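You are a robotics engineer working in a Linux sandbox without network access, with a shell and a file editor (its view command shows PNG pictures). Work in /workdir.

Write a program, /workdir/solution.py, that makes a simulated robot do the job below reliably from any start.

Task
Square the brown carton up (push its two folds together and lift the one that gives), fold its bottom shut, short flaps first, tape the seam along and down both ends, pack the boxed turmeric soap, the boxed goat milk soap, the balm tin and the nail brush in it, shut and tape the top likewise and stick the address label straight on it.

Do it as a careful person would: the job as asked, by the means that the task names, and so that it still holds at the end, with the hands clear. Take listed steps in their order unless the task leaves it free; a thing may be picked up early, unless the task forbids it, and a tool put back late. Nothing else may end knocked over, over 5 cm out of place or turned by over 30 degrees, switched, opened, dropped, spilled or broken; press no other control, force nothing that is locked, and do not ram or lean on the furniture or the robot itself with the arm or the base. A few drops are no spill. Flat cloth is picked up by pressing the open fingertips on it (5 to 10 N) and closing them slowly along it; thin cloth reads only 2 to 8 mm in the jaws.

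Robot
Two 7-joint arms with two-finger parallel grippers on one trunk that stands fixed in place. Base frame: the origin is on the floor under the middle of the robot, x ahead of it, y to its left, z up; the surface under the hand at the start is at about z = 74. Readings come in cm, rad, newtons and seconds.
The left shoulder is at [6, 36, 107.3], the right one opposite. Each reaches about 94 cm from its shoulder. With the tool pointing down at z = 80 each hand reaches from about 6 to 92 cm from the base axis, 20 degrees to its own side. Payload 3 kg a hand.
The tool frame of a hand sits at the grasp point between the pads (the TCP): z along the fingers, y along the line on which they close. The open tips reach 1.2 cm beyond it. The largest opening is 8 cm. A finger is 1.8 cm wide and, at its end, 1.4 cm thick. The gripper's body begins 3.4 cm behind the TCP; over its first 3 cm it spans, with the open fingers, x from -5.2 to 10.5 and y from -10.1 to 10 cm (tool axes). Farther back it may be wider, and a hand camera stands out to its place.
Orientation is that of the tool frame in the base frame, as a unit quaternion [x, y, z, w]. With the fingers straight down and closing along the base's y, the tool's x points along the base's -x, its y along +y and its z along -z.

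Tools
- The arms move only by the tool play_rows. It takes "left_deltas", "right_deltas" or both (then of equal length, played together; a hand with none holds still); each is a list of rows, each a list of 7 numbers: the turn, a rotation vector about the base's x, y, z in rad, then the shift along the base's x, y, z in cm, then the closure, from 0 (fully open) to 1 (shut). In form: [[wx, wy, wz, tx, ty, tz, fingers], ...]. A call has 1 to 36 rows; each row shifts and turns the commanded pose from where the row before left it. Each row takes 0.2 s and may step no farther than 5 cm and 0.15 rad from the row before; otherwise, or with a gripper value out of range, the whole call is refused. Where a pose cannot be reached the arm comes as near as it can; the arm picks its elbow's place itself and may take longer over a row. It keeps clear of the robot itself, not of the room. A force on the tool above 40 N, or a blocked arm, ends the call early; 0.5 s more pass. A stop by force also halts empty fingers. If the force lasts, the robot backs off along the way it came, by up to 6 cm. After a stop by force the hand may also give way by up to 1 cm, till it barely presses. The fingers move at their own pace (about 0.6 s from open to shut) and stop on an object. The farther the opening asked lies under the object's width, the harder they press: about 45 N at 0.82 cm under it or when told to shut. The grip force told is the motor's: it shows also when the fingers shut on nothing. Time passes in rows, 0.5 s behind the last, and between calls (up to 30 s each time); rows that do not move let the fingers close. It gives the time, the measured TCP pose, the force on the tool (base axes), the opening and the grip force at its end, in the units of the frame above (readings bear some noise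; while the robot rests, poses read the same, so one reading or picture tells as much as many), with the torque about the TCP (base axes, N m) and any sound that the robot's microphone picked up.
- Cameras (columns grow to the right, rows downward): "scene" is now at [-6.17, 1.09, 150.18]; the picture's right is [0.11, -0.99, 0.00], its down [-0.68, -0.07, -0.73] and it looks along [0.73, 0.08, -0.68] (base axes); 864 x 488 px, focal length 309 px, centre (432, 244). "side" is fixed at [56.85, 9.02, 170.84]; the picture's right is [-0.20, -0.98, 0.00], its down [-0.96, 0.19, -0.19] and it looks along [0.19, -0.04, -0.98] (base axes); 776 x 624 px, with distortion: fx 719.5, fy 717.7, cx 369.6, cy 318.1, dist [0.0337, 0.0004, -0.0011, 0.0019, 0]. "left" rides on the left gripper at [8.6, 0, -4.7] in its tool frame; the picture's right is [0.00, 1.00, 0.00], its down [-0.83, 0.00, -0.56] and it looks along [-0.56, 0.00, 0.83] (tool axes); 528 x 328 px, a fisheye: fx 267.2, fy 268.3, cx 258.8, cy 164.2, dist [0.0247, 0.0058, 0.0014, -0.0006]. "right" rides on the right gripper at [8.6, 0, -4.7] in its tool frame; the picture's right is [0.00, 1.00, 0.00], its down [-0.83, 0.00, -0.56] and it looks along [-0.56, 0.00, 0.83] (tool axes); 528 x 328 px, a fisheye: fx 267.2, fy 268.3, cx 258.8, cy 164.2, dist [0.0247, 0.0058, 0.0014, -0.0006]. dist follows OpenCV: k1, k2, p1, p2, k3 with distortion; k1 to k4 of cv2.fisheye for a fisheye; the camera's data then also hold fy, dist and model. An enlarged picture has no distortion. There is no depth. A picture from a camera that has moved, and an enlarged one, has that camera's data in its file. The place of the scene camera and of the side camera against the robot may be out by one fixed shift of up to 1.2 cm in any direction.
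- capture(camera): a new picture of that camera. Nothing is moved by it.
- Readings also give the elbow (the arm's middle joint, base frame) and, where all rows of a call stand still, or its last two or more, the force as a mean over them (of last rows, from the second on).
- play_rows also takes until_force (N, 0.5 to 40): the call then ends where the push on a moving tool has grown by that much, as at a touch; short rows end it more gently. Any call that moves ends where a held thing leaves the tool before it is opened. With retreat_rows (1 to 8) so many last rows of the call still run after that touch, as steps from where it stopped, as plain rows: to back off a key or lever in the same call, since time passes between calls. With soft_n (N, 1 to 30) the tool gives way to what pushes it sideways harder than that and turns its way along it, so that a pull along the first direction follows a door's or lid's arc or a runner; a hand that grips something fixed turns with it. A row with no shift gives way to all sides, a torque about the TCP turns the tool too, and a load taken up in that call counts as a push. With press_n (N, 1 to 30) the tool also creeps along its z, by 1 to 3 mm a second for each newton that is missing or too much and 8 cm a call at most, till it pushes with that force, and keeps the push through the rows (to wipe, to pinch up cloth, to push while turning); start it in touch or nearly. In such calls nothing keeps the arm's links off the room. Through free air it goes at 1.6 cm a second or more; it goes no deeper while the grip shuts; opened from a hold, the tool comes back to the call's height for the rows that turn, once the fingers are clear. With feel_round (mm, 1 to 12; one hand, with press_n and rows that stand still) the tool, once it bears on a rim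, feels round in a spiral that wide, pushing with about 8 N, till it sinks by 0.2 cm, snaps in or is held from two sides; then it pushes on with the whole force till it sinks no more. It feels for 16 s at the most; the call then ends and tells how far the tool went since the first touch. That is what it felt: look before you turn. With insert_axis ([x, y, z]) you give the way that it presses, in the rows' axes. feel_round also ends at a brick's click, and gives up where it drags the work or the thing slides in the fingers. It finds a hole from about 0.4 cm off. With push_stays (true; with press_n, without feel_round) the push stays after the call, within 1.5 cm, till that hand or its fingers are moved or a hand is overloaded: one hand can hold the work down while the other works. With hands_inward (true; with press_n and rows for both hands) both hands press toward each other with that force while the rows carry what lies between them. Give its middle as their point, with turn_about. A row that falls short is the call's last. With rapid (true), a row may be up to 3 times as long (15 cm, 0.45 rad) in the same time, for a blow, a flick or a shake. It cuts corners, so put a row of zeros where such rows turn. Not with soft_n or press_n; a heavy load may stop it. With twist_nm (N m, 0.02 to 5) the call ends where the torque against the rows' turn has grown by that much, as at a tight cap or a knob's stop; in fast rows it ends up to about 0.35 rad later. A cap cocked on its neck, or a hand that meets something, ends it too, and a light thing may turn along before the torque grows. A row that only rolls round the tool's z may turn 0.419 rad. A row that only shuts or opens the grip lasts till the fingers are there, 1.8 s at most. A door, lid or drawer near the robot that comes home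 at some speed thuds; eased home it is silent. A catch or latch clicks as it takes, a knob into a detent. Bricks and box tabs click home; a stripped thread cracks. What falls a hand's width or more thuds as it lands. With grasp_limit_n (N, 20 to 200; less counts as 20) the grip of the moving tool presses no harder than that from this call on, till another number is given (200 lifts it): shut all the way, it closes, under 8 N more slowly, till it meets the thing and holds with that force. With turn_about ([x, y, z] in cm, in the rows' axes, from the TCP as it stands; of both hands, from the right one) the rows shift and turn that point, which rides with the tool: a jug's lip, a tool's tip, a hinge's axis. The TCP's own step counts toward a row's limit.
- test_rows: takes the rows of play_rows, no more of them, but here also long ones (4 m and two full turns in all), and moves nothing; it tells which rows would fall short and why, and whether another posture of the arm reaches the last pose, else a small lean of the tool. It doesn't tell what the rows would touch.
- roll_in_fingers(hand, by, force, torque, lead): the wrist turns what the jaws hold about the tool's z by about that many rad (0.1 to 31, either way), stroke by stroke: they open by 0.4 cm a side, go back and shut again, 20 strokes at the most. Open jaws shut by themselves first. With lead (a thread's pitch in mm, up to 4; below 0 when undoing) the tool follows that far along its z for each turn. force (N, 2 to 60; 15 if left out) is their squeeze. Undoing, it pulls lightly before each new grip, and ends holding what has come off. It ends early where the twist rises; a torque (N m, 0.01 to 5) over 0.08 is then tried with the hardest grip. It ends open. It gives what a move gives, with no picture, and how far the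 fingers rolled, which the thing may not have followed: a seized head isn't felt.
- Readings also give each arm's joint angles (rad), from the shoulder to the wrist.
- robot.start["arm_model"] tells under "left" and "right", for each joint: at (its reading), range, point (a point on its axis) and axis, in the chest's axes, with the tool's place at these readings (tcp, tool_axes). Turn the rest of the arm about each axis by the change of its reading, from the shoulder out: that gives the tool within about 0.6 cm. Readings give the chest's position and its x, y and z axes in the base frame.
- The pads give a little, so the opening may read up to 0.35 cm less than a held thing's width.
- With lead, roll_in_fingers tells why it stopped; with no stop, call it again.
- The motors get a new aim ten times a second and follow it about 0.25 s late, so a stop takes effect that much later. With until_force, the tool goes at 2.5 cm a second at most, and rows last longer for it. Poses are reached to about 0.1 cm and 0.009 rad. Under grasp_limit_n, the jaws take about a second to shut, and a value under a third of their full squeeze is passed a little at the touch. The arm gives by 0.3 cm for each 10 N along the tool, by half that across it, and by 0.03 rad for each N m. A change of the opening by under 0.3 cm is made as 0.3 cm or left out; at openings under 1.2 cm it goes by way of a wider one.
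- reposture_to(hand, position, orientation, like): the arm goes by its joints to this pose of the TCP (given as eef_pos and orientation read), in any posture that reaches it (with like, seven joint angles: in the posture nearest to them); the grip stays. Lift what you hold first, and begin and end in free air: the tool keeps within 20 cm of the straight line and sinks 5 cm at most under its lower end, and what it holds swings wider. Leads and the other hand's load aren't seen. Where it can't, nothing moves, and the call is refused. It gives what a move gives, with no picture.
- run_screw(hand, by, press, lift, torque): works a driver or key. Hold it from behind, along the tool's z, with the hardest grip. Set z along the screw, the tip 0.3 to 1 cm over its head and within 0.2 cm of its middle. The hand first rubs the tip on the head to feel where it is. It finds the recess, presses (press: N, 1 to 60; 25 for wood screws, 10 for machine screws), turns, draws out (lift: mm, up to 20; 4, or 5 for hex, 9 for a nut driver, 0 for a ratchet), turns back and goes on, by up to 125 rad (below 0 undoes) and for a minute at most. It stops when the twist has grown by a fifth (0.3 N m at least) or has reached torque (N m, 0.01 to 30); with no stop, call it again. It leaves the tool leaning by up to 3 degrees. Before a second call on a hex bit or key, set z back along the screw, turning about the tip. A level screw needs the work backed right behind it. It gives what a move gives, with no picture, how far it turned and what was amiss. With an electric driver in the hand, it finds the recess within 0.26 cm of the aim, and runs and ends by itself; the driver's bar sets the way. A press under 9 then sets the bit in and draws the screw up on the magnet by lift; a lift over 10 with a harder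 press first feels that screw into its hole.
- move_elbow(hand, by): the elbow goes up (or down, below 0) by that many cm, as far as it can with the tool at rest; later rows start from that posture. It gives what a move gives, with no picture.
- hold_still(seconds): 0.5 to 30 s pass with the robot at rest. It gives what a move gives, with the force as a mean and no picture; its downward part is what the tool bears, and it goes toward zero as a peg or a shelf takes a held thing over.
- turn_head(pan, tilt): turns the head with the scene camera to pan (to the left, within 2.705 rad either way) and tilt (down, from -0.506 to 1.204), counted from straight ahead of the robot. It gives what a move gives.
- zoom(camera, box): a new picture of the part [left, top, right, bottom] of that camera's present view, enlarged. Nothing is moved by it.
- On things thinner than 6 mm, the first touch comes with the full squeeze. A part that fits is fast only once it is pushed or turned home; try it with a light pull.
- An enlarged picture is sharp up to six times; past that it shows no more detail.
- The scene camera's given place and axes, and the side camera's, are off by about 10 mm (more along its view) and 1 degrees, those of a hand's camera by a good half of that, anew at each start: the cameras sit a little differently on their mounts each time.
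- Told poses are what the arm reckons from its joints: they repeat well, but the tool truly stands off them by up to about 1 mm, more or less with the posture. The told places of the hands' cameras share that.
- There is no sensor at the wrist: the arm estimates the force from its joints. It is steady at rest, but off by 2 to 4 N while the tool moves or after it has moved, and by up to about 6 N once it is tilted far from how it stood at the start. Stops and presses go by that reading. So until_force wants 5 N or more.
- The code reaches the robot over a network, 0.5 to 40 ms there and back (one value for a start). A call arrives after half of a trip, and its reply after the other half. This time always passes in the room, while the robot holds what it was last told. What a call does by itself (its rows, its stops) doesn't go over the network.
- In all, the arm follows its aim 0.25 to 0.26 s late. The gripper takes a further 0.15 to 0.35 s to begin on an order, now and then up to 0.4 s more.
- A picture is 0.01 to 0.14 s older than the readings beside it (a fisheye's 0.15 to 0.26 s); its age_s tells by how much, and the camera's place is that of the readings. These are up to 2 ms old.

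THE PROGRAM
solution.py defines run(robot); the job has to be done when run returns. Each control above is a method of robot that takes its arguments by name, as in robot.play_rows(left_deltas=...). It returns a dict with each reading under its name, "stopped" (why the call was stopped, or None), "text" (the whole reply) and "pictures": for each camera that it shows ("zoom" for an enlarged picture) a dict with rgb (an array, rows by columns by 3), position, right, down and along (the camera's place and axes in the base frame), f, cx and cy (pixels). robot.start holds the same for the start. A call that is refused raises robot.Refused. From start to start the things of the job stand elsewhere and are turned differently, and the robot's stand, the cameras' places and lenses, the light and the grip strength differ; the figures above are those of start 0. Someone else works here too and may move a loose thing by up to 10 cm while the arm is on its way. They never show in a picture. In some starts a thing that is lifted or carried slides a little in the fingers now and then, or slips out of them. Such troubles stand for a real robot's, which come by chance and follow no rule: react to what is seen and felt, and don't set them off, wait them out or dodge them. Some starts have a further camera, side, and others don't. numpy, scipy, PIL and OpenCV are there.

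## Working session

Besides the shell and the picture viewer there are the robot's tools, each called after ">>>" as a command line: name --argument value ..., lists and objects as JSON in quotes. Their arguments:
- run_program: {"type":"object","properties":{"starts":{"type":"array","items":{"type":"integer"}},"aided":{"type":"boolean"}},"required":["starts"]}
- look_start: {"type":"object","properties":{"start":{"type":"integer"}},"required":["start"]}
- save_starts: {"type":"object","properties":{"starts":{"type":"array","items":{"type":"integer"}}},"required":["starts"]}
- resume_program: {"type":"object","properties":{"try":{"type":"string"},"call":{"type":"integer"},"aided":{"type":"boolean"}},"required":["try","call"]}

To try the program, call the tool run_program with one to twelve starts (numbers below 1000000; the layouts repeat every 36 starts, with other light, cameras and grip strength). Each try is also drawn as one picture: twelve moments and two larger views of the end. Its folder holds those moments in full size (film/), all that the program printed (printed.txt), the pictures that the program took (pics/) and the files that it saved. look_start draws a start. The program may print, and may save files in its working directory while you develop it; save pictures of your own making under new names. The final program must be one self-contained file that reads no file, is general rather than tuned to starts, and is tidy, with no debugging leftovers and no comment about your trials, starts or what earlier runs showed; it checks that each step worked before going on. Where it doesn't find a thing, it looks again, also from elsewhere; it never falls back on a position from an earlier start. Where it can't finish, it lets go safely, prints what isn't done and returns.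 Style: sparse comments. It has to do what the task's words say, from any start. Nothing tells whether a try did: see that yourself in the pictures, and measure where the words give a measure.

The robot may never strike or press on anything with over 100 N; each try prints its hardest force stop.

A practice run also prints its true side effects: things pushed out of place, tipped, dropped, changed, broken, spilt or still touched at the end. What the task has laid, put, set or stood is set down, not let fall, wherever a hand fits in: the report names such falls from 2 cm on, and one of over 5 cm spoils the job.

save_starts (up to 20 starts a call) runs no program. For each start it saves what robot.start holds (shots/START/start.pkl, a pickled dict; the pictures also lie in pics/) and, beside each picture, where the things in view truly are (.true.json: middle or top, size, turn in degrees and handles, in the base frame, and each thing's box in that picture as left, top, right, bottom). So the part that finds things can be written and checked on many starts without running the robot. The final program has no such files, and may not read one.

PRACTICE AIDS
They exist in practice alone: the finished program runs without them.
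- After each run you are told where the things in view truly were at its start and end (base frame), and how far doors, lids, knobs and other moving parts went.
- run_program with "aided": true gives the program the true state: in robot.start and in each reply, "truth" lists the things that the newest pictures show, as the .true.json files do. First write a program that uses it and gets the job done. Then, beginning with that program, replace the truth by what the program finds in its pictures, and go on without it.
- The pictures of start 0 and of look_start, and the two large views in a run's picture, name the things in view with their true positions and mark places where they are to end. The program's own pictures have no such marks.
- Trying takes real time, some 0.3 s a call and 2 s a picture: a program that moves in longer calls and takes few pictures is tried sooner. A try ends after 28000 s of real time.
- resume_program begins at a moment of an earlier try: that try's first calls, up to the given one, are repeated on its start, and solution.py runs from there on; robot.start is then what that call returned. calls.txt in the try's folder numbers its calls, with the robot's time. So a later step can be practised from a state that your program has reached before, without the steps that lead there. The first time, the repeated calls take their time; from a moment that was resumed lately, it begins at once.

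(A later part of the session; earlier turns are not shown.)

View /workdir/dev/extra.png

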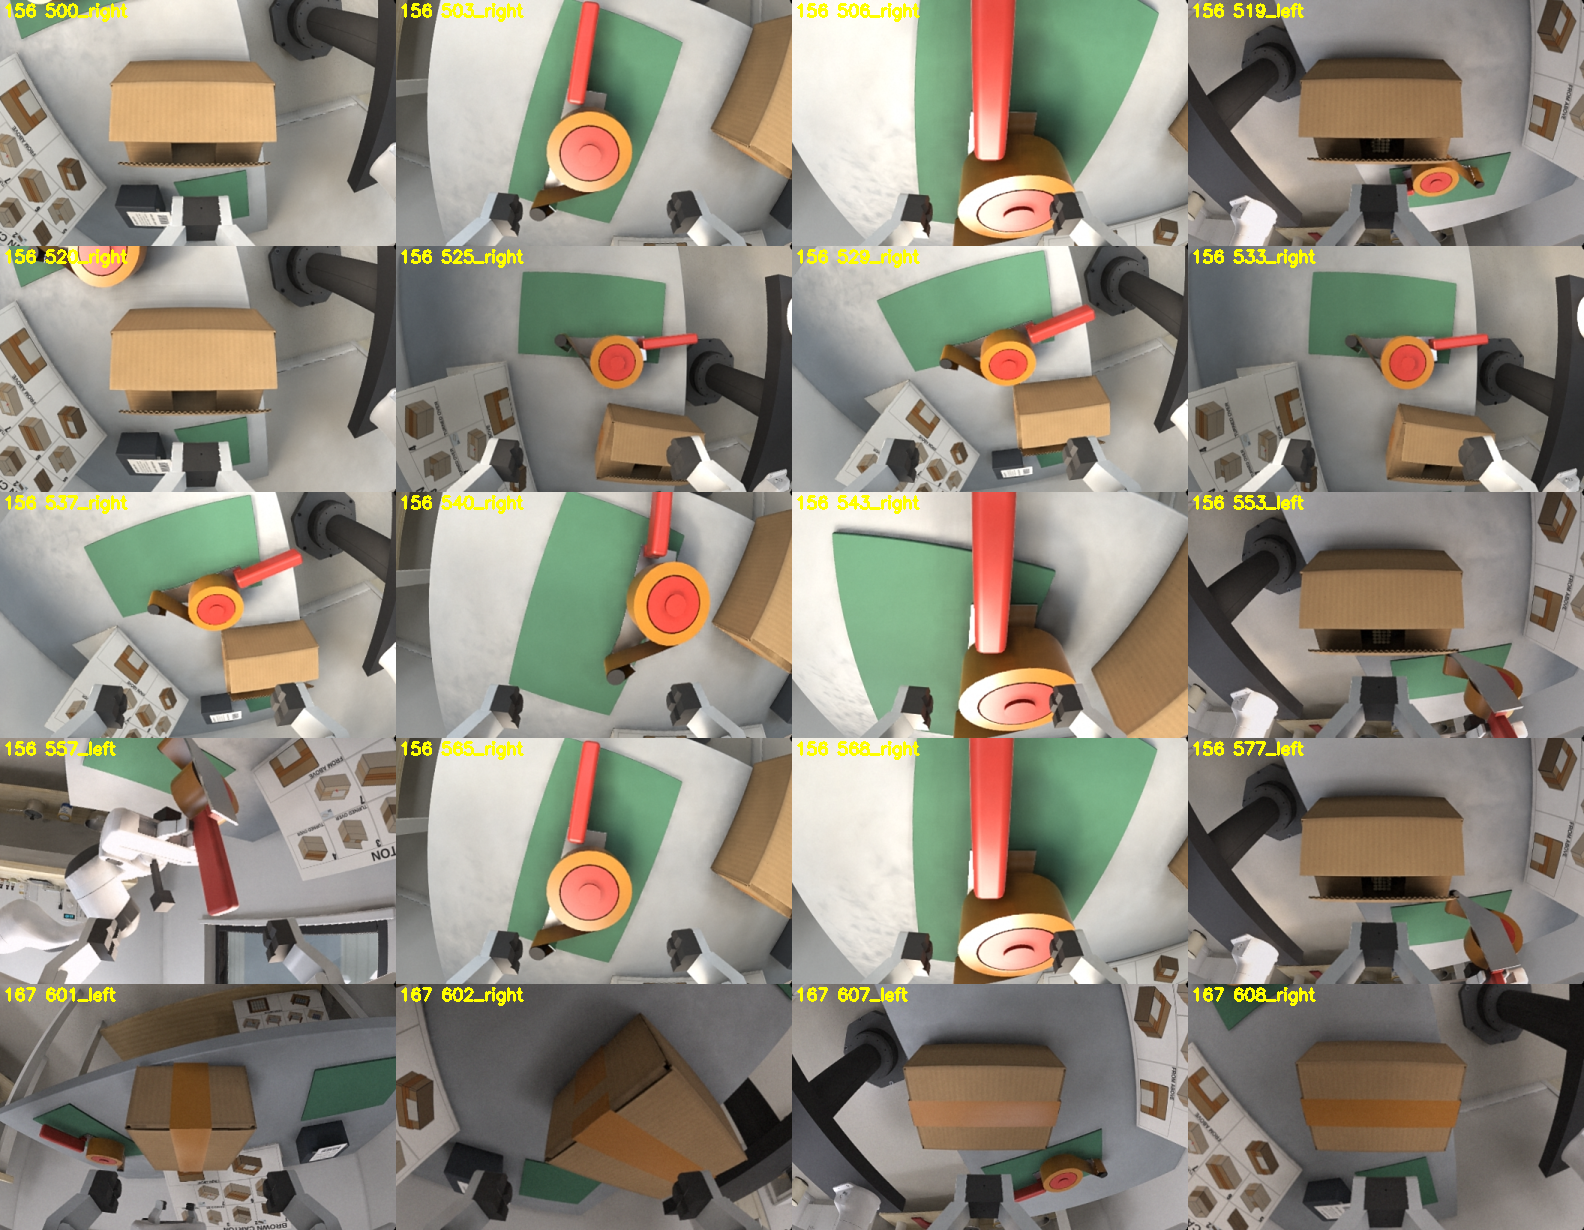

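>>> run_program --starts '[168,169,170,171,172,173,174,175,176,177,178,179]'

```text
start 168: the program ran to its end; ended at 935 s after 584 calls; force stops 0; side effects: none; picture: runs/119_start168/film.png
truly, at the start (base frame, cm): brown carton middle [73.0, 1.9, 74.2], turned -89.0 degrees; boxed turmeric soap middle [61.4, 23.8, 75.8], turned -91.0 degrees; brown carton inside top [68.7, 1.8, 81.8], turned -89.0 degrees; boxed goat milk soap middle [62.1, 35.8, 75.8], turned -86.0 degrees; balm tin middle [71.4, 22.7, 75.8], turned -93.0 degrees; nail brush middle [72.5, 34.7, 75.9], turned -99.0 degrees; address label middle [84.0, 21.2, 81.5], turned -90.0 degrees; goods mat middle [67.0, 29.5, 74.2], turned -93.0 degrees; brown carton front bottom flap middle [64.3, 1.7, 74.2], turned to 0.0 degrees (shut 90.0, open 0.0); brown carton back bottom flap middle [64.7, -13.2, 75.1], turned to 0.0 degrees (shut 90.0, open 0.0); brown carton left bottom flap middle [64.6, 5.3, 74.8], turned to 0.0 degrees (shut 90.0, open 0.0); brown carton left wall middle [72.9, 5.5, 74.8], turned to 2.0 degrees (shut 90.0, open 0.0); brown carton back wall middle [73.3, -13.0, 75.1], turned to 178.0 degrees (shut 90.0, open 0.0); label feeder middle [86.6, 21.2, 77.7], turned -90.0 degrees; brown carton left top flap middle [81.1, 5.6, 74.8], turned to 0.0 degrees (shut 90.0, open 0.0)
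truly, at the end (base frame, cm): brown carton middle [67.6, 2.5, 79.0], turned -18.0 degrees; boxed turmeric soap middle [64.3, -7.6, 75.6], turned -108.0 degrees; brown carton inside top [65.2, -4.8, 74.8], turned -18.0 degrees; boxed goat milk soap middle [64.2, -8.1, 78.2], turned -109.0 degrees; balm tin middle [66.6, -0.7, 75.6], turned -21.0 degrees; nail brush middle [64.6, -6.6, 81.0], turned 72.0 degrees; address label middle [66.0, -1.2, 84.0], turned -108.0 degrees; brown carton back top flap middle [64.2, -8.5, 83.8], turned to 90.4 degrees (shut 90.0, open 0.0); brown carton front top flap middle [66.4, -1.2, 83.8], turned to 90.5 degrees (shut 90.0, open 0.0); brown carton left top flap middle [58.3, -2.5, 83.2], turned to 93.2 degrees (shut 90.0, open 0.0); brown carton right top flap middle [72.3, -7.2, 83.2], turned to 92.7 degrees (shut 90.0, open 0.0); brown carton back wall middle [62.9, -12.2, 79.0], turned to 90.7 degrees (shut 90.0, open 0.0); brown carton left wall middle [54.7, -1.3, 79.0], turned to 89.3 degrees (shut 90.0, open 0.0); brown carton right wall middle [75.9, -8.4, 79.0], turned to 89.3 degrees (shut 90.0, open 0.0); brown carton back bottom flap middle [64.2, -8.5, 74.2], turned to 90.0 degrees (shut 90.0, open 0.0); brown carton front bottom flap middle [66.4, -1.2, 74.2], turned to 90.0 degrees (shut 90.0, open 0.0)
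truly, parts that move: brown carton front bottom flap turns from 90 (shut) to 0 (open) degrees: 0 at the start, 0 to 90.4 on the way, 90 at the end; brown carton back bottom flap turns from 90 (shut) to 0 (open) degrees: 0 at the start, -1.9 to 90.5 on the way, 90 at the end; brown carton left bottom flap turns from 90 (shut) to 0 (open) degrees: 0 at the start, 0 to 156.7 on the way, 89.7 at the end; brown carton left wall turns from 90 (shut) to 0 (open) degrees: 2 at the start, 2 to 134.7 on the way, 89.3 at the end; brown carton back wall turns from 90 (shut) to 0 (open) degrees: 178 at the start, 45.3 to 178 on the way, 90.7 at the end; brown carton left top flap turns from 90 (shut) to 0 (open) degrees: 0 at the start, -17.6 to 158.4 on the way, 93.2 at the end; brown carton back top flap turns from 90 (shut) to 0 (open) degrees: 0 at the start, -96.1 to 90.5 on the way, 90.4 at the end; brown carton right wall turns from 90 (shut) to 0 (open) degrees: 2 at the start, 2 to 89.3 on the way, 89.3 at the end
The carton is packed, taped and labelled.

start 169: the program ran to its end; ended at 921 s after 567 calls; force stops 0; side effects: none; picture: runs/119_start169/film.png
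truly, at the start (base frame, cm): brown carton middle [71.3, 1.6, 74.2], turned -82.0 degrees; boxed turmeric soap middle [64.7, 22.5, 75.8], turned -77.0 degrees; brown carton inside top [67.1, 1.0, 81.9], turned -82.0 degrees; boxed goat milk soap middle [62.6, 34.3, 75.8], turned -73.0 degrees; balm tin middle [74.7, 23.7, 75.8], turned -80.0 degrees; nail brush middle [72.9, 35.6, 75.9], turned -86.0 degrees; address label middle [86.5, 24.1, 81.5], turned -94.0 degrees; brown carton back bottom flap middle [64.9, -14.5, 75.1], turned to 0.0 degrees (shut 90.0, open 0.0); goods mat middle [68.8, 29.3, 74.2], turned -80.0 degrees; brown carton back wall middle [73.5, -13.2, 75.1], turned to 178.0 degrees (shut 90.0, open 0.0); brown carton front bottom flap middle [62.7, 0.3, 74.2], turned to 0.0 degrees (shut 90.0, open 0.0); brown carton left bottom flap middle [62.6, 3.9, 74.8], turned to 0.0 degrees (shut 90.0, open 0.0); brown carton left wall middle [70.8, 5.1, 74.8], turned to 2.0 degrees (shut 90.0, open 0.0); brown carton back top flap middle [82.0, -12.0, 75.1], turned to 0.0 degrees (shut 90.0, open 0.0); red tape gun middle [73.4, -34.9, 77.4], turned 9.0 degrees; brown carton front top flap middle [79.8, 2.9, 74.2], turned to 0.0 degrees (shut 90.0, open 0.0)
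truly, at the end (base frame, cm): brown carton middle [67.4, 2.3, 79.0], turned -17.0 degrees; boxed turmeric soap middle [64.8, -7.9, 75.6], turned -107.0 degrees; brown carton inside top [65.2, -5.1, 74.8], turned -17.0 degrees; boxed goat milk soap middle [64.5, -8.5, 78.2], turned -107.0 degrees; balm tin middle [66.9, -1.0, 75.6], turned -22.0 degrees; nail brush middle [64.9, -7.5, 81.0], turned 73.0 degrees; address label middle [66.2, -1.7, 84.0], turned -107.0 degrees; brown carton front top flap middle [66.3, -1.4, 83.8], turned to 90.4 degrees (shut 90.0, open 0.0); brown carton back top flap middle [64.7, -9.0, 83.8], turned to 90.3 degrees (shut 90.0, open 0.0); brown carton left top flap middle [58.5, -2.9, 83.3], turned to 92.0 degrees (shut 90.0, open 0.0); brown carton right top flap middle [72.5, -7.5, 83.3], turned to 92.1 degrees (shut 90.0, open 0.0); brown carton back wall middle [63.6, -12.6, 79.0], turned to 92.5 degrees (shut 90.0, open 0.0); brown carton right wall middle [76.2, -8.4, 79.0], turned to 87.5 degrees (shut 90.0, open 0.0); brown carton left wall middle [54.8, -1.9, 79.0], turned to 87.5 degrees (shut 90.0, open 0.0); brown carton front bottom flap middle [66.3, -1.4, 74.2], turned to 90.0 degrees (shut 90.0, open 0.0); brown carton back bottom flap middle [64.7, -9.0, 74.2], turned to 90.0 degrees (shut 90.0, open 0.0)
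truly, parts that move: brown carton back bottom flap turns from 90 (shut) to 0 (open) degrees: 0 at the start, -1.9 to 90.4 on the way, 90 at the end; brown carton back wall turns from 90 (shut) to 0 (open) degrees: 178 at the start, 45.3 to 178 on the way, 92.5 at the end; brown carton front bottom flap turns from 90 (shut) to 0 (open) degrees: 0 at the start, 0 to 90.4 on the way, 90 at the end; brown carton left bottom flap turns from 90 (shut) to 0 (open) degrees: 0 at the start, 0 to 156.1 on the way, 89.7 at the end; brown carton left wall turns from 90 (shut) to 0 (open) degrees: 2 at the start, 2 to 134.7 on the way, 87.5 at the end; brown carton back top flap turns from 90 (shut) to 0 (open) degrees: 0 at the start, -96.3 to 90.4 on the way, 90.3 at the end; brown carton front top flap turns from 90 (shut) to 0 (open) degrees: 0 at the start, -95.8 to 90.4 on the way, 90.4 at the end; brown carton left top flap turns from 90 (shut) to 0 (open) degrees: 0 at the start, -18 to 156.8 on the way, 92 at the end
The carton is packed, taped and labelled.

start 170: the program ran to its end; ended at 934 s after 562 calls; force stops 0; side effects: none; picture: runs/119_start170/film.png
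truly, at the start (base frame, cm): boxed turmeric soap middle [62.9, 23.7, 75.8], turned -96.0 degrees; brown carton inside top [64.5, 0.0, 81.8], turned -103.0 degrees; boxed goat milk soap middle [64.6, 35.5, 75.8], turned -91.0 degrees; balm tin middle [72.7, 21.7, 75.8], turned -98.0 degrees; nail brush middle [74.8, 33.6, 75.9], turned -104.0 degrees; address label middle [88.2, 23.1, 81.5], turned -93.0 degrees; brown carton back bottom flap middle [56.7, -13.5, 75.1], turned to 0.0 degrees (shut 90.0, open 0.0); brown carton front bottom flap middle [60.2, 1.1, 74.2], turned to 0.0 degrees (shut 90.0, open 0.0); brown carton right bottom flap middle [56.3, -17.0, 74.4], turned to -0.0 degrees (shut 90.0, open 0.0); brown carton left bottom flap middle [61.4, 4.4, 74.8], turned to 0.0 degrees (shut 90.0, open 0.0); brown carton back wall middle [65.1, -15.5, 75.1], turned to 178.0 degrees (shut 90.0, open 0.0); brown carton left wall middle [69.4, 2.5, 74.8], turned to 2.0 degrees (shut 90.0, open 0.0); goods mat middle [68.9, 28.9, 74.2], turned -98.0 degrees; brown carton back top flap middle [73.5, -17.5, 75.1], turned to 0.0 degrees (shut 90.0, open 0.0); brown carton front top flap middle [77.0, -2.9, 74.2], turned to 0.0 degrees (shut 90.0, open 0.0); brown carton left top flap middle [77.4, 0.6, 74.8], turned to 0.0 degrees (shut 90.0, open 0.0)
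truly, at the end (base frame, cm): brown carton middle [67.2, 2.6, 79.0], turned -18.0 degrees; boxed turmeric soap middle [64.1, -7.5, 75.6], turned -109.0 degrees; brown carton inside top [64.8, -4.7, 74.8], turned -18.0 degrees; boxed goat milk soap middle [63.9, -8.1, 78.2], turned -108.0 degrees; balm tin middle [66.6, -0.4, 75.6], turned -25.0 degrees; nail brush middle [64.3, -6.6, 81.0], turned 72.0 degrees; address label middle [65.9, -1.3, 84.0], turned -109.0 degrees; brown carton back top flap middle [64.0, -8.5, 83.8], turned to 90.4 degrees (shut 90.0, open 0.0); brown carton front top flap middle [66.0, -1.1, 83.8], turned to 90.4 degrees (shut 90.0, open 0.0); brown carton right top flap middle [72.0, -7.2, 83.2], turned to 93.3 degrees (shut 90.0, open 0.0); brown carton left top flap middle [58.1, -2.4, 83.2], turned to 92.8 degrees (shut 90.0, open 0.0); brown carton back wall middle [62.8, -12.2, 79.0], turned to 91.8 degrees (shut 90.0, open 0.0); brown carton right wall middle [75.6, -8.3, 79.0], turned to 88.2 degrees (shut 90.0, open 0.0); brown carton left wall middle [54.4, -1.3, 79.0], turned to 88.2 degrees (shut 90.0, open 0.0); brown carton back bottom flap middle [64.0, -8.5, 74.2], turned to 90.0 degrees (shut 90.0, open 0.0); brown carton front bottom flap middle [66.0, -1.1, 74.2], turned to 90.0 degrees (shut 90.0, open 0.0)
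truly, parts that move: brown carton back bottom flap turns from 90 (shut) to 0 (open) degrees: 0 at the start, -1.9 to 90.4 on the way, 90 at the end; brown carton front bottom flap turns from 90 (shut) to 0 (open) degrees: 0 at the start, 0 to 90.4 on the way, 90 at the end; brown carton right bottom flap turns from 90 (shut) to 0 (open) degrees: -0 at the start, -0 to 158.2 on the way, 89.9 at the end; brown carton left bottom flap turns from 90 (shut) to 0 (open) degrees: 0 at the start, 0 to 157.7 on the way, 89.7 at the end; brown carton back wall turns from 90 (shut) to 0 (open) degrees: 178 at the start, 45.4 to 178 on the way, 91.8 at the end; brown carton left wall turns from 90 (shut) to 0 (open) degrees: 2 at the start, 2 to 134.6 on the way, 88.2 at the end; brown carton back top flap turns from 90 (shut) to 0 (open) degrees: 0 at the start, -96.3 to 90.5 on the way, 90.4 at the end; brown carton front top flap turns from 90 (shut) to 0 (open) degrees: 0 at the start, -96.8 to 90.4 on the way, 90.4 at the end
The carton is packed, taped and labelled.

start 171: the program ran to its end; ended at 925 s after 567 calls; force stops 0; side effects: none; picture: runs/119_start171/film.png
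truly, at the start (base frame, cm): brown carton middle [69.8, 2.2, 74.2], turned -82.0 degrees; boxed turmeric soap middle [61.4, 24.4, 75.8], turned -93.0 degrees; brown carton inside top [65.7, 1.6, 81.9], turned -82.0 degrees; boxed goat milk soap middle [62.6, 36.3, 75.8], turned -88.0 degrees; balm tin middle [71.3, 22.9, 75.8], turned -96.0 degrees; nail brush middle [72.9, 34.8, 75.9], turned -102.0 degrees; address label middle [85.9, 22.0, 81.5], turned -101.0 degrees; brown carton back bottom flap middle [63.4, -13.9, 75.1], turned to 0.0 degrees (shut 90.0, open 0.0); brown carton right bottom flap middle [64.3, -17.3, 74.5], turned to 0.2 degrees (shut 90.0, open 0.0); brown carton back wall middle [72.0, -12.6, 75.1], turned to 178.0 degrees (shut 90.0, open 0.0); brown carton front bottom flap middle [61.3, 1.0, 74.2], turned to 0.0 degrees (shut 90.0, open 0.0); brown carton left bottom flap middle [61.2, 4.5, 74.8], turned to 0.0 degrees (shut 90.0, open 0.0); red tape gun middle [71.9, -34.1, 77.4], turned 8.0 degrees; brown carton back top flap middle [80.5, -11.4, 75.1], turned to 0.0 degrees (shut 90.0, open 0.0); brown carton left wall middle [69.4, 5.7, 74.8], turned to 2.0 degrees (shut 90.0, open 0.0); tape mat middle [72.5, -33.5, 74.2], turned -92.0 degrees
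truly, at the end (base frame, cm): brown carton middle [67.3, 2.7, 79.0], turned -17.0 degrees; boxed turmeric soap middle [64.4, -7.1, 75.7], turned 72.0 degrees; brown carton inside top [65.0, -4.6, 74.8], turned -17.0 degrees; boxed goat milk soap middle [64.0, -7.9, 78.3], turned -107.0 degrees; balm tin middle [66.5, -0.3, 75.7], turned -22.0 degrees; nail brush middle [64.5, -6.4, 81.0], turned 73.0 degrees; address label middle [65.7, -1.1, 84.0], turned -106.0 degrees; brown carton back top flap middle [64.1, -8.4, 83.8], turned to 90.4 degrees (shut 90.0, open 0.0); brown carton front top flap middle [66.2, -0.9, 83.8], turned to 90.5 degrees (shut 90.0, open 0.0); brown carton left top flap middle [58.1, -2.4, 83.2], turned to 92.9 degrees (shut 90.0, open 0.0); brown carton right top flap middle [72.1, -6.9, 83.2], turned to 92.7 degrees (shut 90.0, open 0.0); brown carton back wall middle [62.9, -12.0, 79.0], turned to 90.8 degrees (shut 90.0, open 0.0); brown carton left wall middle [54.4, -1.3, 79.0], turned to 89.2 degrees (shut 90.0, open 0.0); brown carton right wall middle [75.8, -7.9, 79.0], turned to 89.2 degrees (shut 90.0, open 0.0); brown carton back bottom flap middle [64.1, -8.4, 74.2], turned to 90.0 degrees (shut 90.0, open 0.0); brown carton front bottom flap middle [66.2, -0.9, 74.2], turned to 90.0 degrees (shut 90.0, open 0.0)
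truly, parts that move: brown carton back bottom flap turns from 90 (shut) to 0 (open) degrees: 0 at the start, -1.9 to 90.5 on the way, 90 at the end; brown carton right bottom flap turns from 90 (shut) to 0 (open) degrees: 0.2 at the start, -0.2 to 158.6 on the way, 90.1 at the end; brown carton back wall turns from 90 (shut) to 0 (open) degrees: 178 at the start, 45 to 178 on the way, 90.8 at the end; brown carton front bottom flap turns from 90 (shut) to 0 (open) degrees: 0 at the start, 0 to 90.6 on the way, 90 at the end; brown carton left bottom flap turns from 90 (shut) to 0 (open) degrees: 0 at the start, 0 to 157.9 on the way, 89.7 at the end; brown carton back top flap turns from 90 (shut) to 0 (open) degrees: 0 at the start, -96.8 to 90.5 on the way, 90.4 at the end; brown carton left wall turns from 90 (shut) to 0 (open) degrees: 2 at the start, 2 to 135 on the way, 89.2 at the end; brown carton left top flap turns from 90 (shut) to 0 (open) degrees: 0 at the start, -17.3 to 158.1 on the way, 92.9 at the end
The carton is packed, taped and labelled.

start 172: the program ran to its end; ended at 922 s after 558 calls; force stops 0; side effects: none; picture: runs/119_start172/film.png
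truly, at the start (base frame, cm): brown carton middle [72.7, 4.0, 74.2], turned -96.0 degrees; boxed turmeric soap middle [60.7, 25.2, 75.8], turned -97.0 degrees; brown carton inside top [68.5, 4.4, 81.8], turned -96.0 degrees; boxed goat milk soap middle [62.7, 37.1, 75.8], turned -92.0 degrees; balm tin middle [70.5, 23.1, 75.8], turned -99.0 degrees; nail brush middle [72.8, 34.9, 75.9], turned -105.0 degrees; address label middle [86.3, 21.2, 81.5], turned -100.0 degrees; brown carton back bottom flap middle [62.5, -10.0, 75.1], turned to 0.0 degrees (shut 90.0, open 0.0); brown carton right bottom flap middle [62.6, -13.5, 74.4], turned to -0.0 degrees (shut 90.0, open 0.0); brown carton back wall middle [71.1, -10.9, 75.1], turned to 178.0 degrees (shut 90.0, open 0.0); brown carton back top flap middle [79.7, -11.8, 75.1], turned to 0.0 degrees (shut 90.0, open 0.0); goods mat middle [66.8, 30.3, 74.2], turned -99.0 degrees; brown carton front bottom flap middle [64.1, 4.9, 74.2], turned to 0.0 degrees (shut 90.0, open 0.0); brown carton left bottom flap middle [64.9, 8.4, 74.8], turned to 0.0 degrees (shut 90.0, open 0.0); red tape gun middle [73.7, -36.8, 77.4], turned 1.0 degrees; brown carton left wall middle [73.1, 7.5, 74.8], turned to 2.0 degrees (shut 90.0, open 0.0)
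truly, at the end (base frame, cm): brown carton middle [67.7, 2.8, 79.0], turned -18.0 degrees; boxed turmeric soap middle [64.5, -7.5, 75.7], turned -108.0 degrees; brown carton inside top [65.3, -4.5, 74.8], turned -18.0 degrees; boxed goat milk soap middle [64.4, -7.9, 78.2], turned -108.0 degrees; balm tin middle [67.0, -0.3, 75.7], turned -27.0 degrees; nail brush middle [64.8, -6.4, 81.0], turned 72.0 degrees; address label middle [66.2, -1.1, 84.0], turned -109.0 degrees; brown carton back top flap middle [64.3, -8.3, 83.8], turned to 90.5 degrees (shut 90.0, open 0.0); brown carton front top flap middle [66.5, -0.9, 83.8], turned to 90.5 degrees (shut 90.0, open 0.0); brown carton right top flap middle [72.4, -6.9, 83.2], turned to 93.9 degrees (shut 90.0, open 0.0); brown carton left top flap middle [58.4, -2.3, 83.2], turned to 92.7 degrees (shut 90.0, open 0.0); brown carton back wall middle [63.1, -11.9, 79.0], turned to 90.7 degrees (shut 90.0, open 0.0); brown carton right wall middle [76.1, -8.0, 79.0], turned to 89.3 degrees (shut 90.0, open 0.0); brown carton left wall middle [54.8, -1.1, 79.0], turned to 89.3 degrees (shut 90.0, open 0.0); brown carton back bottom flap middle [64.3, -8.3, 74.2], turned to 90.0 degrees (shut 90.0, open 0.0); brown carton front bottom flap middle [66.5, -0.9, 74.2], turned to 90.0 degrees (shut 90.0, open 0.0)
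truly, parts that move: brown carton back bottom flap turns from 90 (shut) to 0 (open) degrees: 0 at the start, -1.9 to 90.5 on the way, 90 at the end; brown carton right bottom flap turns from 90 (shut) to 0 (open) degrees: -0 at the start, -0.3 to 156.9 on the way, 89.8 at the end; brown carton back wall turns from 90 (shut) to 0 (open) degrees: 178 at the start, 45.2 to 178 on the way, 90.7 at the end; brown carton back top flap turns from 90 (shut) to 0 (open) degrees: 0 at the start, -96.6 to 90.5 on the way, 90.5 at the end; brown carton front bottom flap turns from 90 (shut) to 0 (open) degrees: 0 at the start, 0 to 90.5 on the way, 90 at the end; brown carton left bottom flap turns from 90 (shut) to 0 (open) degrees: 0 at the start, 0 to 158.1 on the way, 89.9 at the end; brown carton left wall turns from 90 (shut) to 0 (open) degrees: 2 at the start, 2 to 134.8 on the way, 89.3 at the end; brown carton left top flap turns from 90 (shut) to 0 (open) degrees: 0 at the start, -16.9 to 156 on the way, 92.7 at the end
The carton is packed, taped and labelled.

start 173: the program ran to its end; ended at 953 s after 604 calls; force stops 0; side effects: none; picture: runs/119_start173/film.png
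truly, at the start (base frame, cm): brown carton middle [68.3, 1.2, 74.2], turned -102.0 degrees; boxed turmeric soap middle [61.5, 25.9, 75.8], turned -102.0 degrees; brown carton inside top [64.2, 2.1, 81.9], turned -102.0 degrees; boxed goat milk soap middle [64.6, 37.5, 75.8], turned -97.0 degrees; balm tin middle [71.1, 22.8, 75.8], turned -105.0 degrees; nail brush middle [74.5, 34.3, 75.9], turned -111.0 degrees; address label middle [88.3, 25.2, 81.5], turned -97.0 degrees; brown carton back wall middle [65.1, -13.4, 75.1], turned to 178.0 degrees (shut 90.0, open 0.0); brown carton back bottom flap middle [56.7, -11.6, 75.1], turned to 0.0 degrees (shut 90.0, open 0.0); brown carton right bottom flap middle [56.3, -15.1, 74.4], turned to -0.0 degrees (shut 90.0, open 0.0); brown carton back top flap middle [73.6, -15.2, 75.1], turned to 0.0 degrees (shut 90.0, open 0.0); goods mat middle [68.1, 30.4, 74.2], turned -105.0 degrees; brown carton front bottom flap middle [59.9, 3.0, 74.2], turned to 0.0 degrees (shut 90.0, open 0.0); brown carton left wall middle [69.0, 4.7, 74.8], turned to 2.0 degrees (shut 90.0, open 0.0); red tape gun middle [73.8, -35.3, 77.4], turned 4.0 degrees; brown carton left bottom flap middle [61.0, 6.4, 74.8], turned to 0.0 degrees (shut 90.0, open 0.0)
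truly, at the end (base frame, cm): brown carton middle [67.1, 2.5, 79.0], turned -18.0 degrees; boxed turmeric soap middle [64.0, -7.8, 75.6], turned 72.0 degrees; brown carton inside top [64.8, -4.9, 74.8], turned -18.0 degrees; boxed goat milk soap middle [63.7, -8.2, 78.2], turned -108.0 degrees; balm tin middle [66.2, -0.6, 75.7], turned -32.0 degrees; nail brush middle [64.2, -6.9, 81.0], turned -107.0 degrees; address label middle [65.6, -1.3, 84.0], turned -106.0 degrees; brown carton back top flap middle [63.8, -8.6, 83.8], turned to 90.3 degrees (shut 90.0, open 0.0); brown carton front top flap middle [65.9, -1.2, 83.8], turned to 90.4 degrees (shut 90.0, open 0.0); brown carton right top flap middle [71.9, -7.2, 83.3], turned to 91.3 degrees (shut 90.0, open 0.0); brown carton left top flap middle [57.9, -2.6, 83.3], turned to 92.2 degrees (shut 90.0, open 0.0); brown carton back wall middle [62.6, -12.2, 79.0], turned to 91.0 degrees (shut 90.0, open 0.0); brown carton left wall middle [54.2, -1.5, 79.0], turned to 89.0 degrees (shut 90.0, open 0.0); brown carton right wall middle [75.5, -8.3, 79.0], turned to 89.0 degrees (shut 90.0, open 0.0); brown carton back bottom flap middle [63.8, -8.6, 74.2], turned to 90.0 degrees (shut 90.0, open 0.0); brown carton front bottom flap middle [65.9, -1.2, 74.2], turned to 90.0 degrees (shut 90.0, open 0.0)
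truly, parts that move: brown carton back wall turns from 90 (shut) to 0 (open) degrees: 178 at the start, 45 to 178 on the way, 91 at the end; brown carton back bottom flap turns from 90 (shut) to 0 (open) degrees: 0 at the start, -1.9 to 90.4 on the way, 90 at the end; brown carton right bottom flap turns from 90 (shut) to 0 (open) degrees: -0 at the start, -0 to 153 on the way, 89.7 at the end; brown carton back top flap turns from 90 (shut) to 0 (open) degrees: 0 at the start, -96.3 to 90.4 on the way, 90.3 at the end; brown carton front bottom flap turns from 90 (shut) to 0 (open) degrees: 0 at the start, -0.5 to 90.5 on the way, 90 at the end; brown carton left wall turns from 90 (shut) to 0 (open) degrees: 2 at the start, 2 to 135 on the way, 89 at the end; brown carton left bottom flap turns from 90 (shut) to 0 (open) degrees: 0 at the start, 0 to 159.8 on the way, 90.6 at the end; brown carton front top flap turns from 90 (shut) to 0 (open) degrees: 0 at the start, -95.8 to 90.4 on the way, 90.4 at the end
The carton is packed, taped and labelled.

start 174: the program ran to its end; ended at 946 s after 583 calls; force stops 0; side effects: none; picture: runs/119_start174/film.png
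truly, at the start (base frame, cm): brown carton middle [71.1, 2.1, 74.2], turned -94.0 degrees; boxed turmeric soap middle [64.6, 22.1, 75.8], turned -83.0 degrees; brown carton inside top [66.9, 2.4, 81.8], turned -94.0 degrees; boxed goat milk soap middle [63.6, 34.1, 75.8], turned -78.0 degrees; balm tin middle [74.6, 22.5, 75.8], turned -85.0 degrees; nail brush middle [74.0, 34.5, 75.9], turned -91.0 degrees; address label middle [85.9, 23.1, 81.5], turned -96.0 degrees; brown carton back bottom flap middle [61.3, -12.2, 75.1], turned to 0.0 degrees (shut 90.0, open 0.0); brown carton front bottom flap middle [62.5, 2.7, 74.2], turned to 0.0 degrees (shut 90.0, open 0.0); brown carton left bottom flap middle [63.1, 6.2, 74.8], turned to 0.0 degrees (shut 90.0, open 0.0); brown carton right bottom flap middle [61.5, -15.8, 74.4], turned to -0.0 degrees (shut 90.0, open 0.0); goods mat middle [69.3, 28.6, 74.2], turned -85.0 degrees; brown carton back wall middle [69.9, -12.9, 75.1], turned to 178.0 degrees (shut 90.0, open 0.0); brown carton left wall middle [71.3, 5.6, 74.8], turned to 2.0 degrees (shut 90.0, open 0.0); brown carton back top flap middle [78.6, -13.5, 75.1], turned to 0.0 degrees (shut 90.0, open 0.0); brown carton front top flap middle [79.7, 1.4, 74.2], turned to 0.0 degrees (shut 90.0, open 0.0)
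truly, at the end (base frame, cm): brown carton middle [67.4, 2.0, 79.0], turned -18.0 degrees; boxed turmeric soap middle [64.2, -8.1, 75.6], turned -107.0 degrees; brown carton inside top [65.1, -5.3, 74.8], turned -18.0 degrees; boxed goat milk soap middle [64.1, -8.7, 78.2], turned -108.0 degrees; balm tin middle [66.6, -1.0, 75.6], turned -28.0 degrees; nail brush middle [64.5, -7.5, 81.0], turned 73.0 degrees; address label middle [65.9, -1.7, 84.0], turned -107.0 degrees; brown carton back top flap middle [64.0, -9.0, 83.8], turned to 90.4 degrees (shut 90.0, open 0.0); brown carton front top flap middle [66.3, -1.6, 83.8], turned to 90.4 degrees (shut 90.0, open 0.0); brown carton right top flap middle [72.1, -7.6, 83.2], turned to 92.9 degrees (shut 90.0, open 0.0); brown carton left top flap middle [58.1, -3.0, 83.3], turned to 92.4 degrees (shut 90.0, open 0.0); brown carton back wall middle [62.8, -12.7, 79.0], turned to 90.6 degrees (shut 90.0, open 0.0); brown carton right wall middle [75.8, -8.8, 79.0], turned to 89.4 degrees (shut 90.0, open 0.0); brown carton left wall middle [54.5, -1.9, 79.0], turned to 89.4 degrees (shut 90.0, open 0.0); brown carton back bottom flap middle [64.0, -9.0, 74.2], turned to 90.0 degrees (shut 90.0, open 0.0); brown carton front bottom flap middle [66.3, -1.6, 74.2], turned to 90.0 degrees (shut 90.0, open 0.0)
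truly, parts that move: brown carton back bottom flap turns from 90 (shut) to 0 (open) degrees: 0 at the start, -2 to 90.5 on the way, 90 at the end; brown carton front bottom flap turns from 90 (shut) to 0 (open) degrees: 0 at the start, 0 to 90.5 on the way, 90 at the end; brown carton left bottom flap turns from 90 (shut) to 0 (open) degrees: 0 at the start, 0 to 157.6 on the way, 89.7 at the end; brown carton right bottom flap turns from 90 (shut) to 0 (open) degrees: -0 at the start, -0.4 to 157.6 on the way, 89.7 at the end; brown carton back wall turns from 90 (shut) to 0 (open) degrees: 178 at the start, 45.2 to 178 on the way, 90.6 at the end; brown carton left wall turns from 90 (shut) to 0 (open) degrees: 2 at the start, 2 to 134.8 on the way, 89.4 at the end; brown carton back top flap turns from 90 (shut) to 0 (open) degrees: 0 at the start, -95.7 to 90.5 on the way, 90.4 at the end; brown carton front top flap turns from 90 (shut) to 0 (open) degrees: 0 at the start, -95.4 to 90.5 on the way, 90.4 at the end
The carton is packed, taped and labelled.

start 175: the program ran to its end; ended at 915 s after 577 calls; force stops 0; side effects: none; picture: runs/119_start175/film.png
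truly, at the start (base frame, cm): brown carton middle [70.0, -1.0, 74.2], turned -82.0 degrees; boxed turmeric soap middle [63.3, 24.5, 75.8], turned -90.0 degrees; brown carton inside top [65.8, -1.6, 81.9], turned -82.0 degrees; boxed goat milk soap middle [64.0, 36.5, 75.8], turned -86.0 degrees; balm tin middle [73.3, 23.5, 75.8], turned -93.0 degrees; nail brush middle [74.3, 35.5, 75.9], turned -99.0 degrees; address label middle [84.1, 24.5, 81.5], turned -88.0 degrees; brown carton back bottom flap middle [63.6, -17.1, 75.1], turned to 0.0 degrees (shut 90.0, open 0.0); brown carton back wall middle [72.1, -15.8, 75.1], turned to 178.0 degrees (shut 90.0, open 0.0); brown carton front bottom flap middle [61.4, -2.2, 74.2], turned to 0.0 degrees (shut 90.0, open 0.0); brown carton left bottom flap middle [61.3, 1.3, 74.8], turned to 0.0 degrees (shut 90.0, open 0.0); brown carton left wall middle [69.5, 2.5, 74.8], turned to 2.0 degrees (shut 90.0, open 0.0); brown carton back top flap middle [80.7, -14.6, 75.1], turned to 0.0 degrees (shut 90.0, open 0.0); red tape gun middle [73.3, -36.2, 77.4], turned 14.0 degrees; brown carton front top flap middle [78.5, 0.2, 74.2], turned to 0.0 degrees (shut 90.0, open 0.0); brown carton left top flap middle [77.7, 3.7, 74.8], turned to 0.0 degrees (shut 90.0, open 0.0)
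truly, at the end (base frame, cm): brown carton middle [67.3, 1.8, 79.0], turned -18.0 degrees; boxed turmeric soap middle [64.1, -8.3, 75.7], turned -109.0 degrees; brown carton inside top [64.9, -5.5, 74.8], turned -18.0 degrees; boxed goat milk soap middle [63.8, -8.8, 78.3], turned -108.0 degrees; balm tin middle [66.3, -1.2, 75.7], turned -21.0 degrees; nail brush middle [64.2, -7.4, 81.0], turned -108.0 degrees; address label middle [65.6, -2.0, 84.0], turned -107.0 degrees; brown carton back top flap middle [63.8, -9.2, 83.8], turned to 90.3 degrees (shut 90.0, open 0.0); brown carton front top flap middle [66.1, -1.8, 83.8], turned to 90.4 degrees (shut 90.0, open 0.0); brown carton left top flap middle [57.9, -3.1, 83.2], turned to 92.5 degrees (shut 90.0, open 0.0); brown carton right top flap middle [71.9, -7.8, 83.3], turned to 91.7 degrees (shut 90.0, open 0.0); brown carton back wall middle [62.6, -12.8, 79.0], turned to 90.7 degrees (shut 90.0, open 0.0); brown carton left wall middle [54.3, -2.0, 79.0], turned to 89.3 degrees (shut 90.0, open 0.0); brown carton right wall middle [75.5, -9.0, 79.0], turned to 89.3 degrees (shut 90.0, open 0.0); brown carton back bottom flap middle [63.8, -9.2, 74.2], turned to 90.0 degrees (shut 90.0, open 0.0); brown carton front bottom flap middle [66.1, -1.8, 74.2], turned to 90.0 degrees (shut 90.0, open 0.0)
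truly, parts that move: brown carton back bottom flap turns from 90 (shut) to 0 (open) degrees: 0 at the start, -2 to 90.5 on the way, 90 at the end; brown carton back wall turns from 90 (shut) to 0 (open) degrees: 178 at the start, 45 to 178 on the way, 90.7 at the end; brown carton front bottom flap turns from 90 (shut) to 0 (open) degrees: 0 at the start, 0 to 90.5 on the way, 90 at the end; brown carton left bottom flap turns from 90 (shut) to 0 (open) degrees: 0 at the start, 0 to 157.8 on the way, 89.7 at the end; brown carton left wall turns from 90 (shut) to 0 (open) degrees: 2 at the start, 2 to 135 on the way, 89.3 at the end; brown carton back top flap turns from 90 (shut) to 0 (open) degrees: 0 at the start, -96 to 90.4 on the way, 90.3 at the end; brown carton front top flap turns from 90 (shut) to 0 (open) degrees: 0 at the start, -95.5 to 90.5 on the way, 90.4 at the end; brown carton left top flap turns from 90 (shut) to 0 (open) degrees: 0 at the start, -18.8 to 157.7 on the way, 92.5 at the end
The carton is packed, taped and labelled.

start 176: the program ran to its end; ended at 922 s after 574 calls; force stops 0; side effects: none; picture: runs/119_start176/film.png
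truly, at the start (base frame, cm): brown carton middle [67.5, 3.0, 74.2], turned -89.0 degrees; boxed turmeric soap middle [62.4, 22.5, 75.8], turned -87.0 degrees; brown carton inside top [63.3, 2.9, 81.8], turned -89.0 degrees; boxed goat milk soap middle [62.4, 34.5, 75.8], turned -83.0 degrees; balm tin middle [72.4, 21.9, 75.8], turned -90.0 degrees; nail brush middle [72.8, 34.0, 75.9], turned -96.0 degrees; address label middle [86.0, 24.4, 81.5], turned -81.0 degrees; brown carton back wall middle [67.9, -11.9, 75.1], turned to 178.0 degrees (shut 90.0, open 0.0); brown carton back bottom flap middle [59.3, -12.2, 75.1], turned to 0.0 degrees (shut 90.0, open 0.0); brown carton right bottom flap middle [59.8, -15.7, 74.4], turned to -0.0 degrees (shut 90.0, open 0.0); brown carton back top flap middle [76.5, -11.7, 75.1], turned to 0.0 degrees (shut 90.0, open 0.0); red tape gun middle [74.5, -33.6, 77.4], turned 16.0 degrees; brown carton front bottom flap middle [58.9, 2.8, 74.2], turned to 0.0 degrees (shut 90.0, open 0.0); tape mat middle [75.0, -32.9, 74.2], turned -84.0 degrees; brown carton left wall middle [67.5, 6.6, 74.8], turned to 2.0 degrees (shut 90.0, open 0.0); brown carton left bottom flap middle [59.2, 6.3, 74.8], turned to 0.0 degrees (shut 90.0, open 0.0)
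truly, at the end (base frame, cm): brown carton middle [67.2, 2.8, 79.0], turned -17.0 degrees; boxed turmeric soap middle [64.5, -7.6, 75.6], turned -107.0 degrees; brown carton inside top [65.0, -4.5, 74.8], turned -17.0 degrees; boxed goat milk soap middle [64.2, -7.9, 78.2], turned -107.0 degrees; balm tin middle [66.7, -0.3, 75.7], turned -45.0 degrees; nail brush middle [64.7, -6.8, 81.0], turned -106.0 degrees; address label middle [65.9, -1.1, 84.0], turned -105.0 degrees; brown carton front top flap middle [66.1, -0.8, 83.8], turned to 90.4 degrees (shut 90.0, open 0.0); brown carton back top flap middle [64.6, -8.4, 83.8], turned to 90.3 degrees (shut 90.0, open 0.0); brown carton left top flap middle [58.3, -2.4, 83.2], turned to 93.7 degrees (shut 90.0, open 0.0); brown carton right top flap middle [72.4, -6.8, 83.2], turned to 92.5 degrees (shut 90.0, open 0.0); brown carton back wall middle [63.5, -12.1, 79.0], turned to 92.5 degrees (shut 90.0, open 0.0); brown carton left wall middle [54.6, -1.4, 79.0], turned to 87.5 degrees (shut 90.0, open 0.0); brown carton right wall middle [76.1, -7.8, 79.0], turned to 87.5 degrees (shut 90.0, open 0.0); brown carton front bottom flap middle [66.1, -0.8, 74.2], turned to 90.0 degrees (shut 90.0, open 0.0); brown carton back bottom flap middle [64.6, -8.4, 74.2], turned to 90.0 degrees (shut 90.0, open 0.0)
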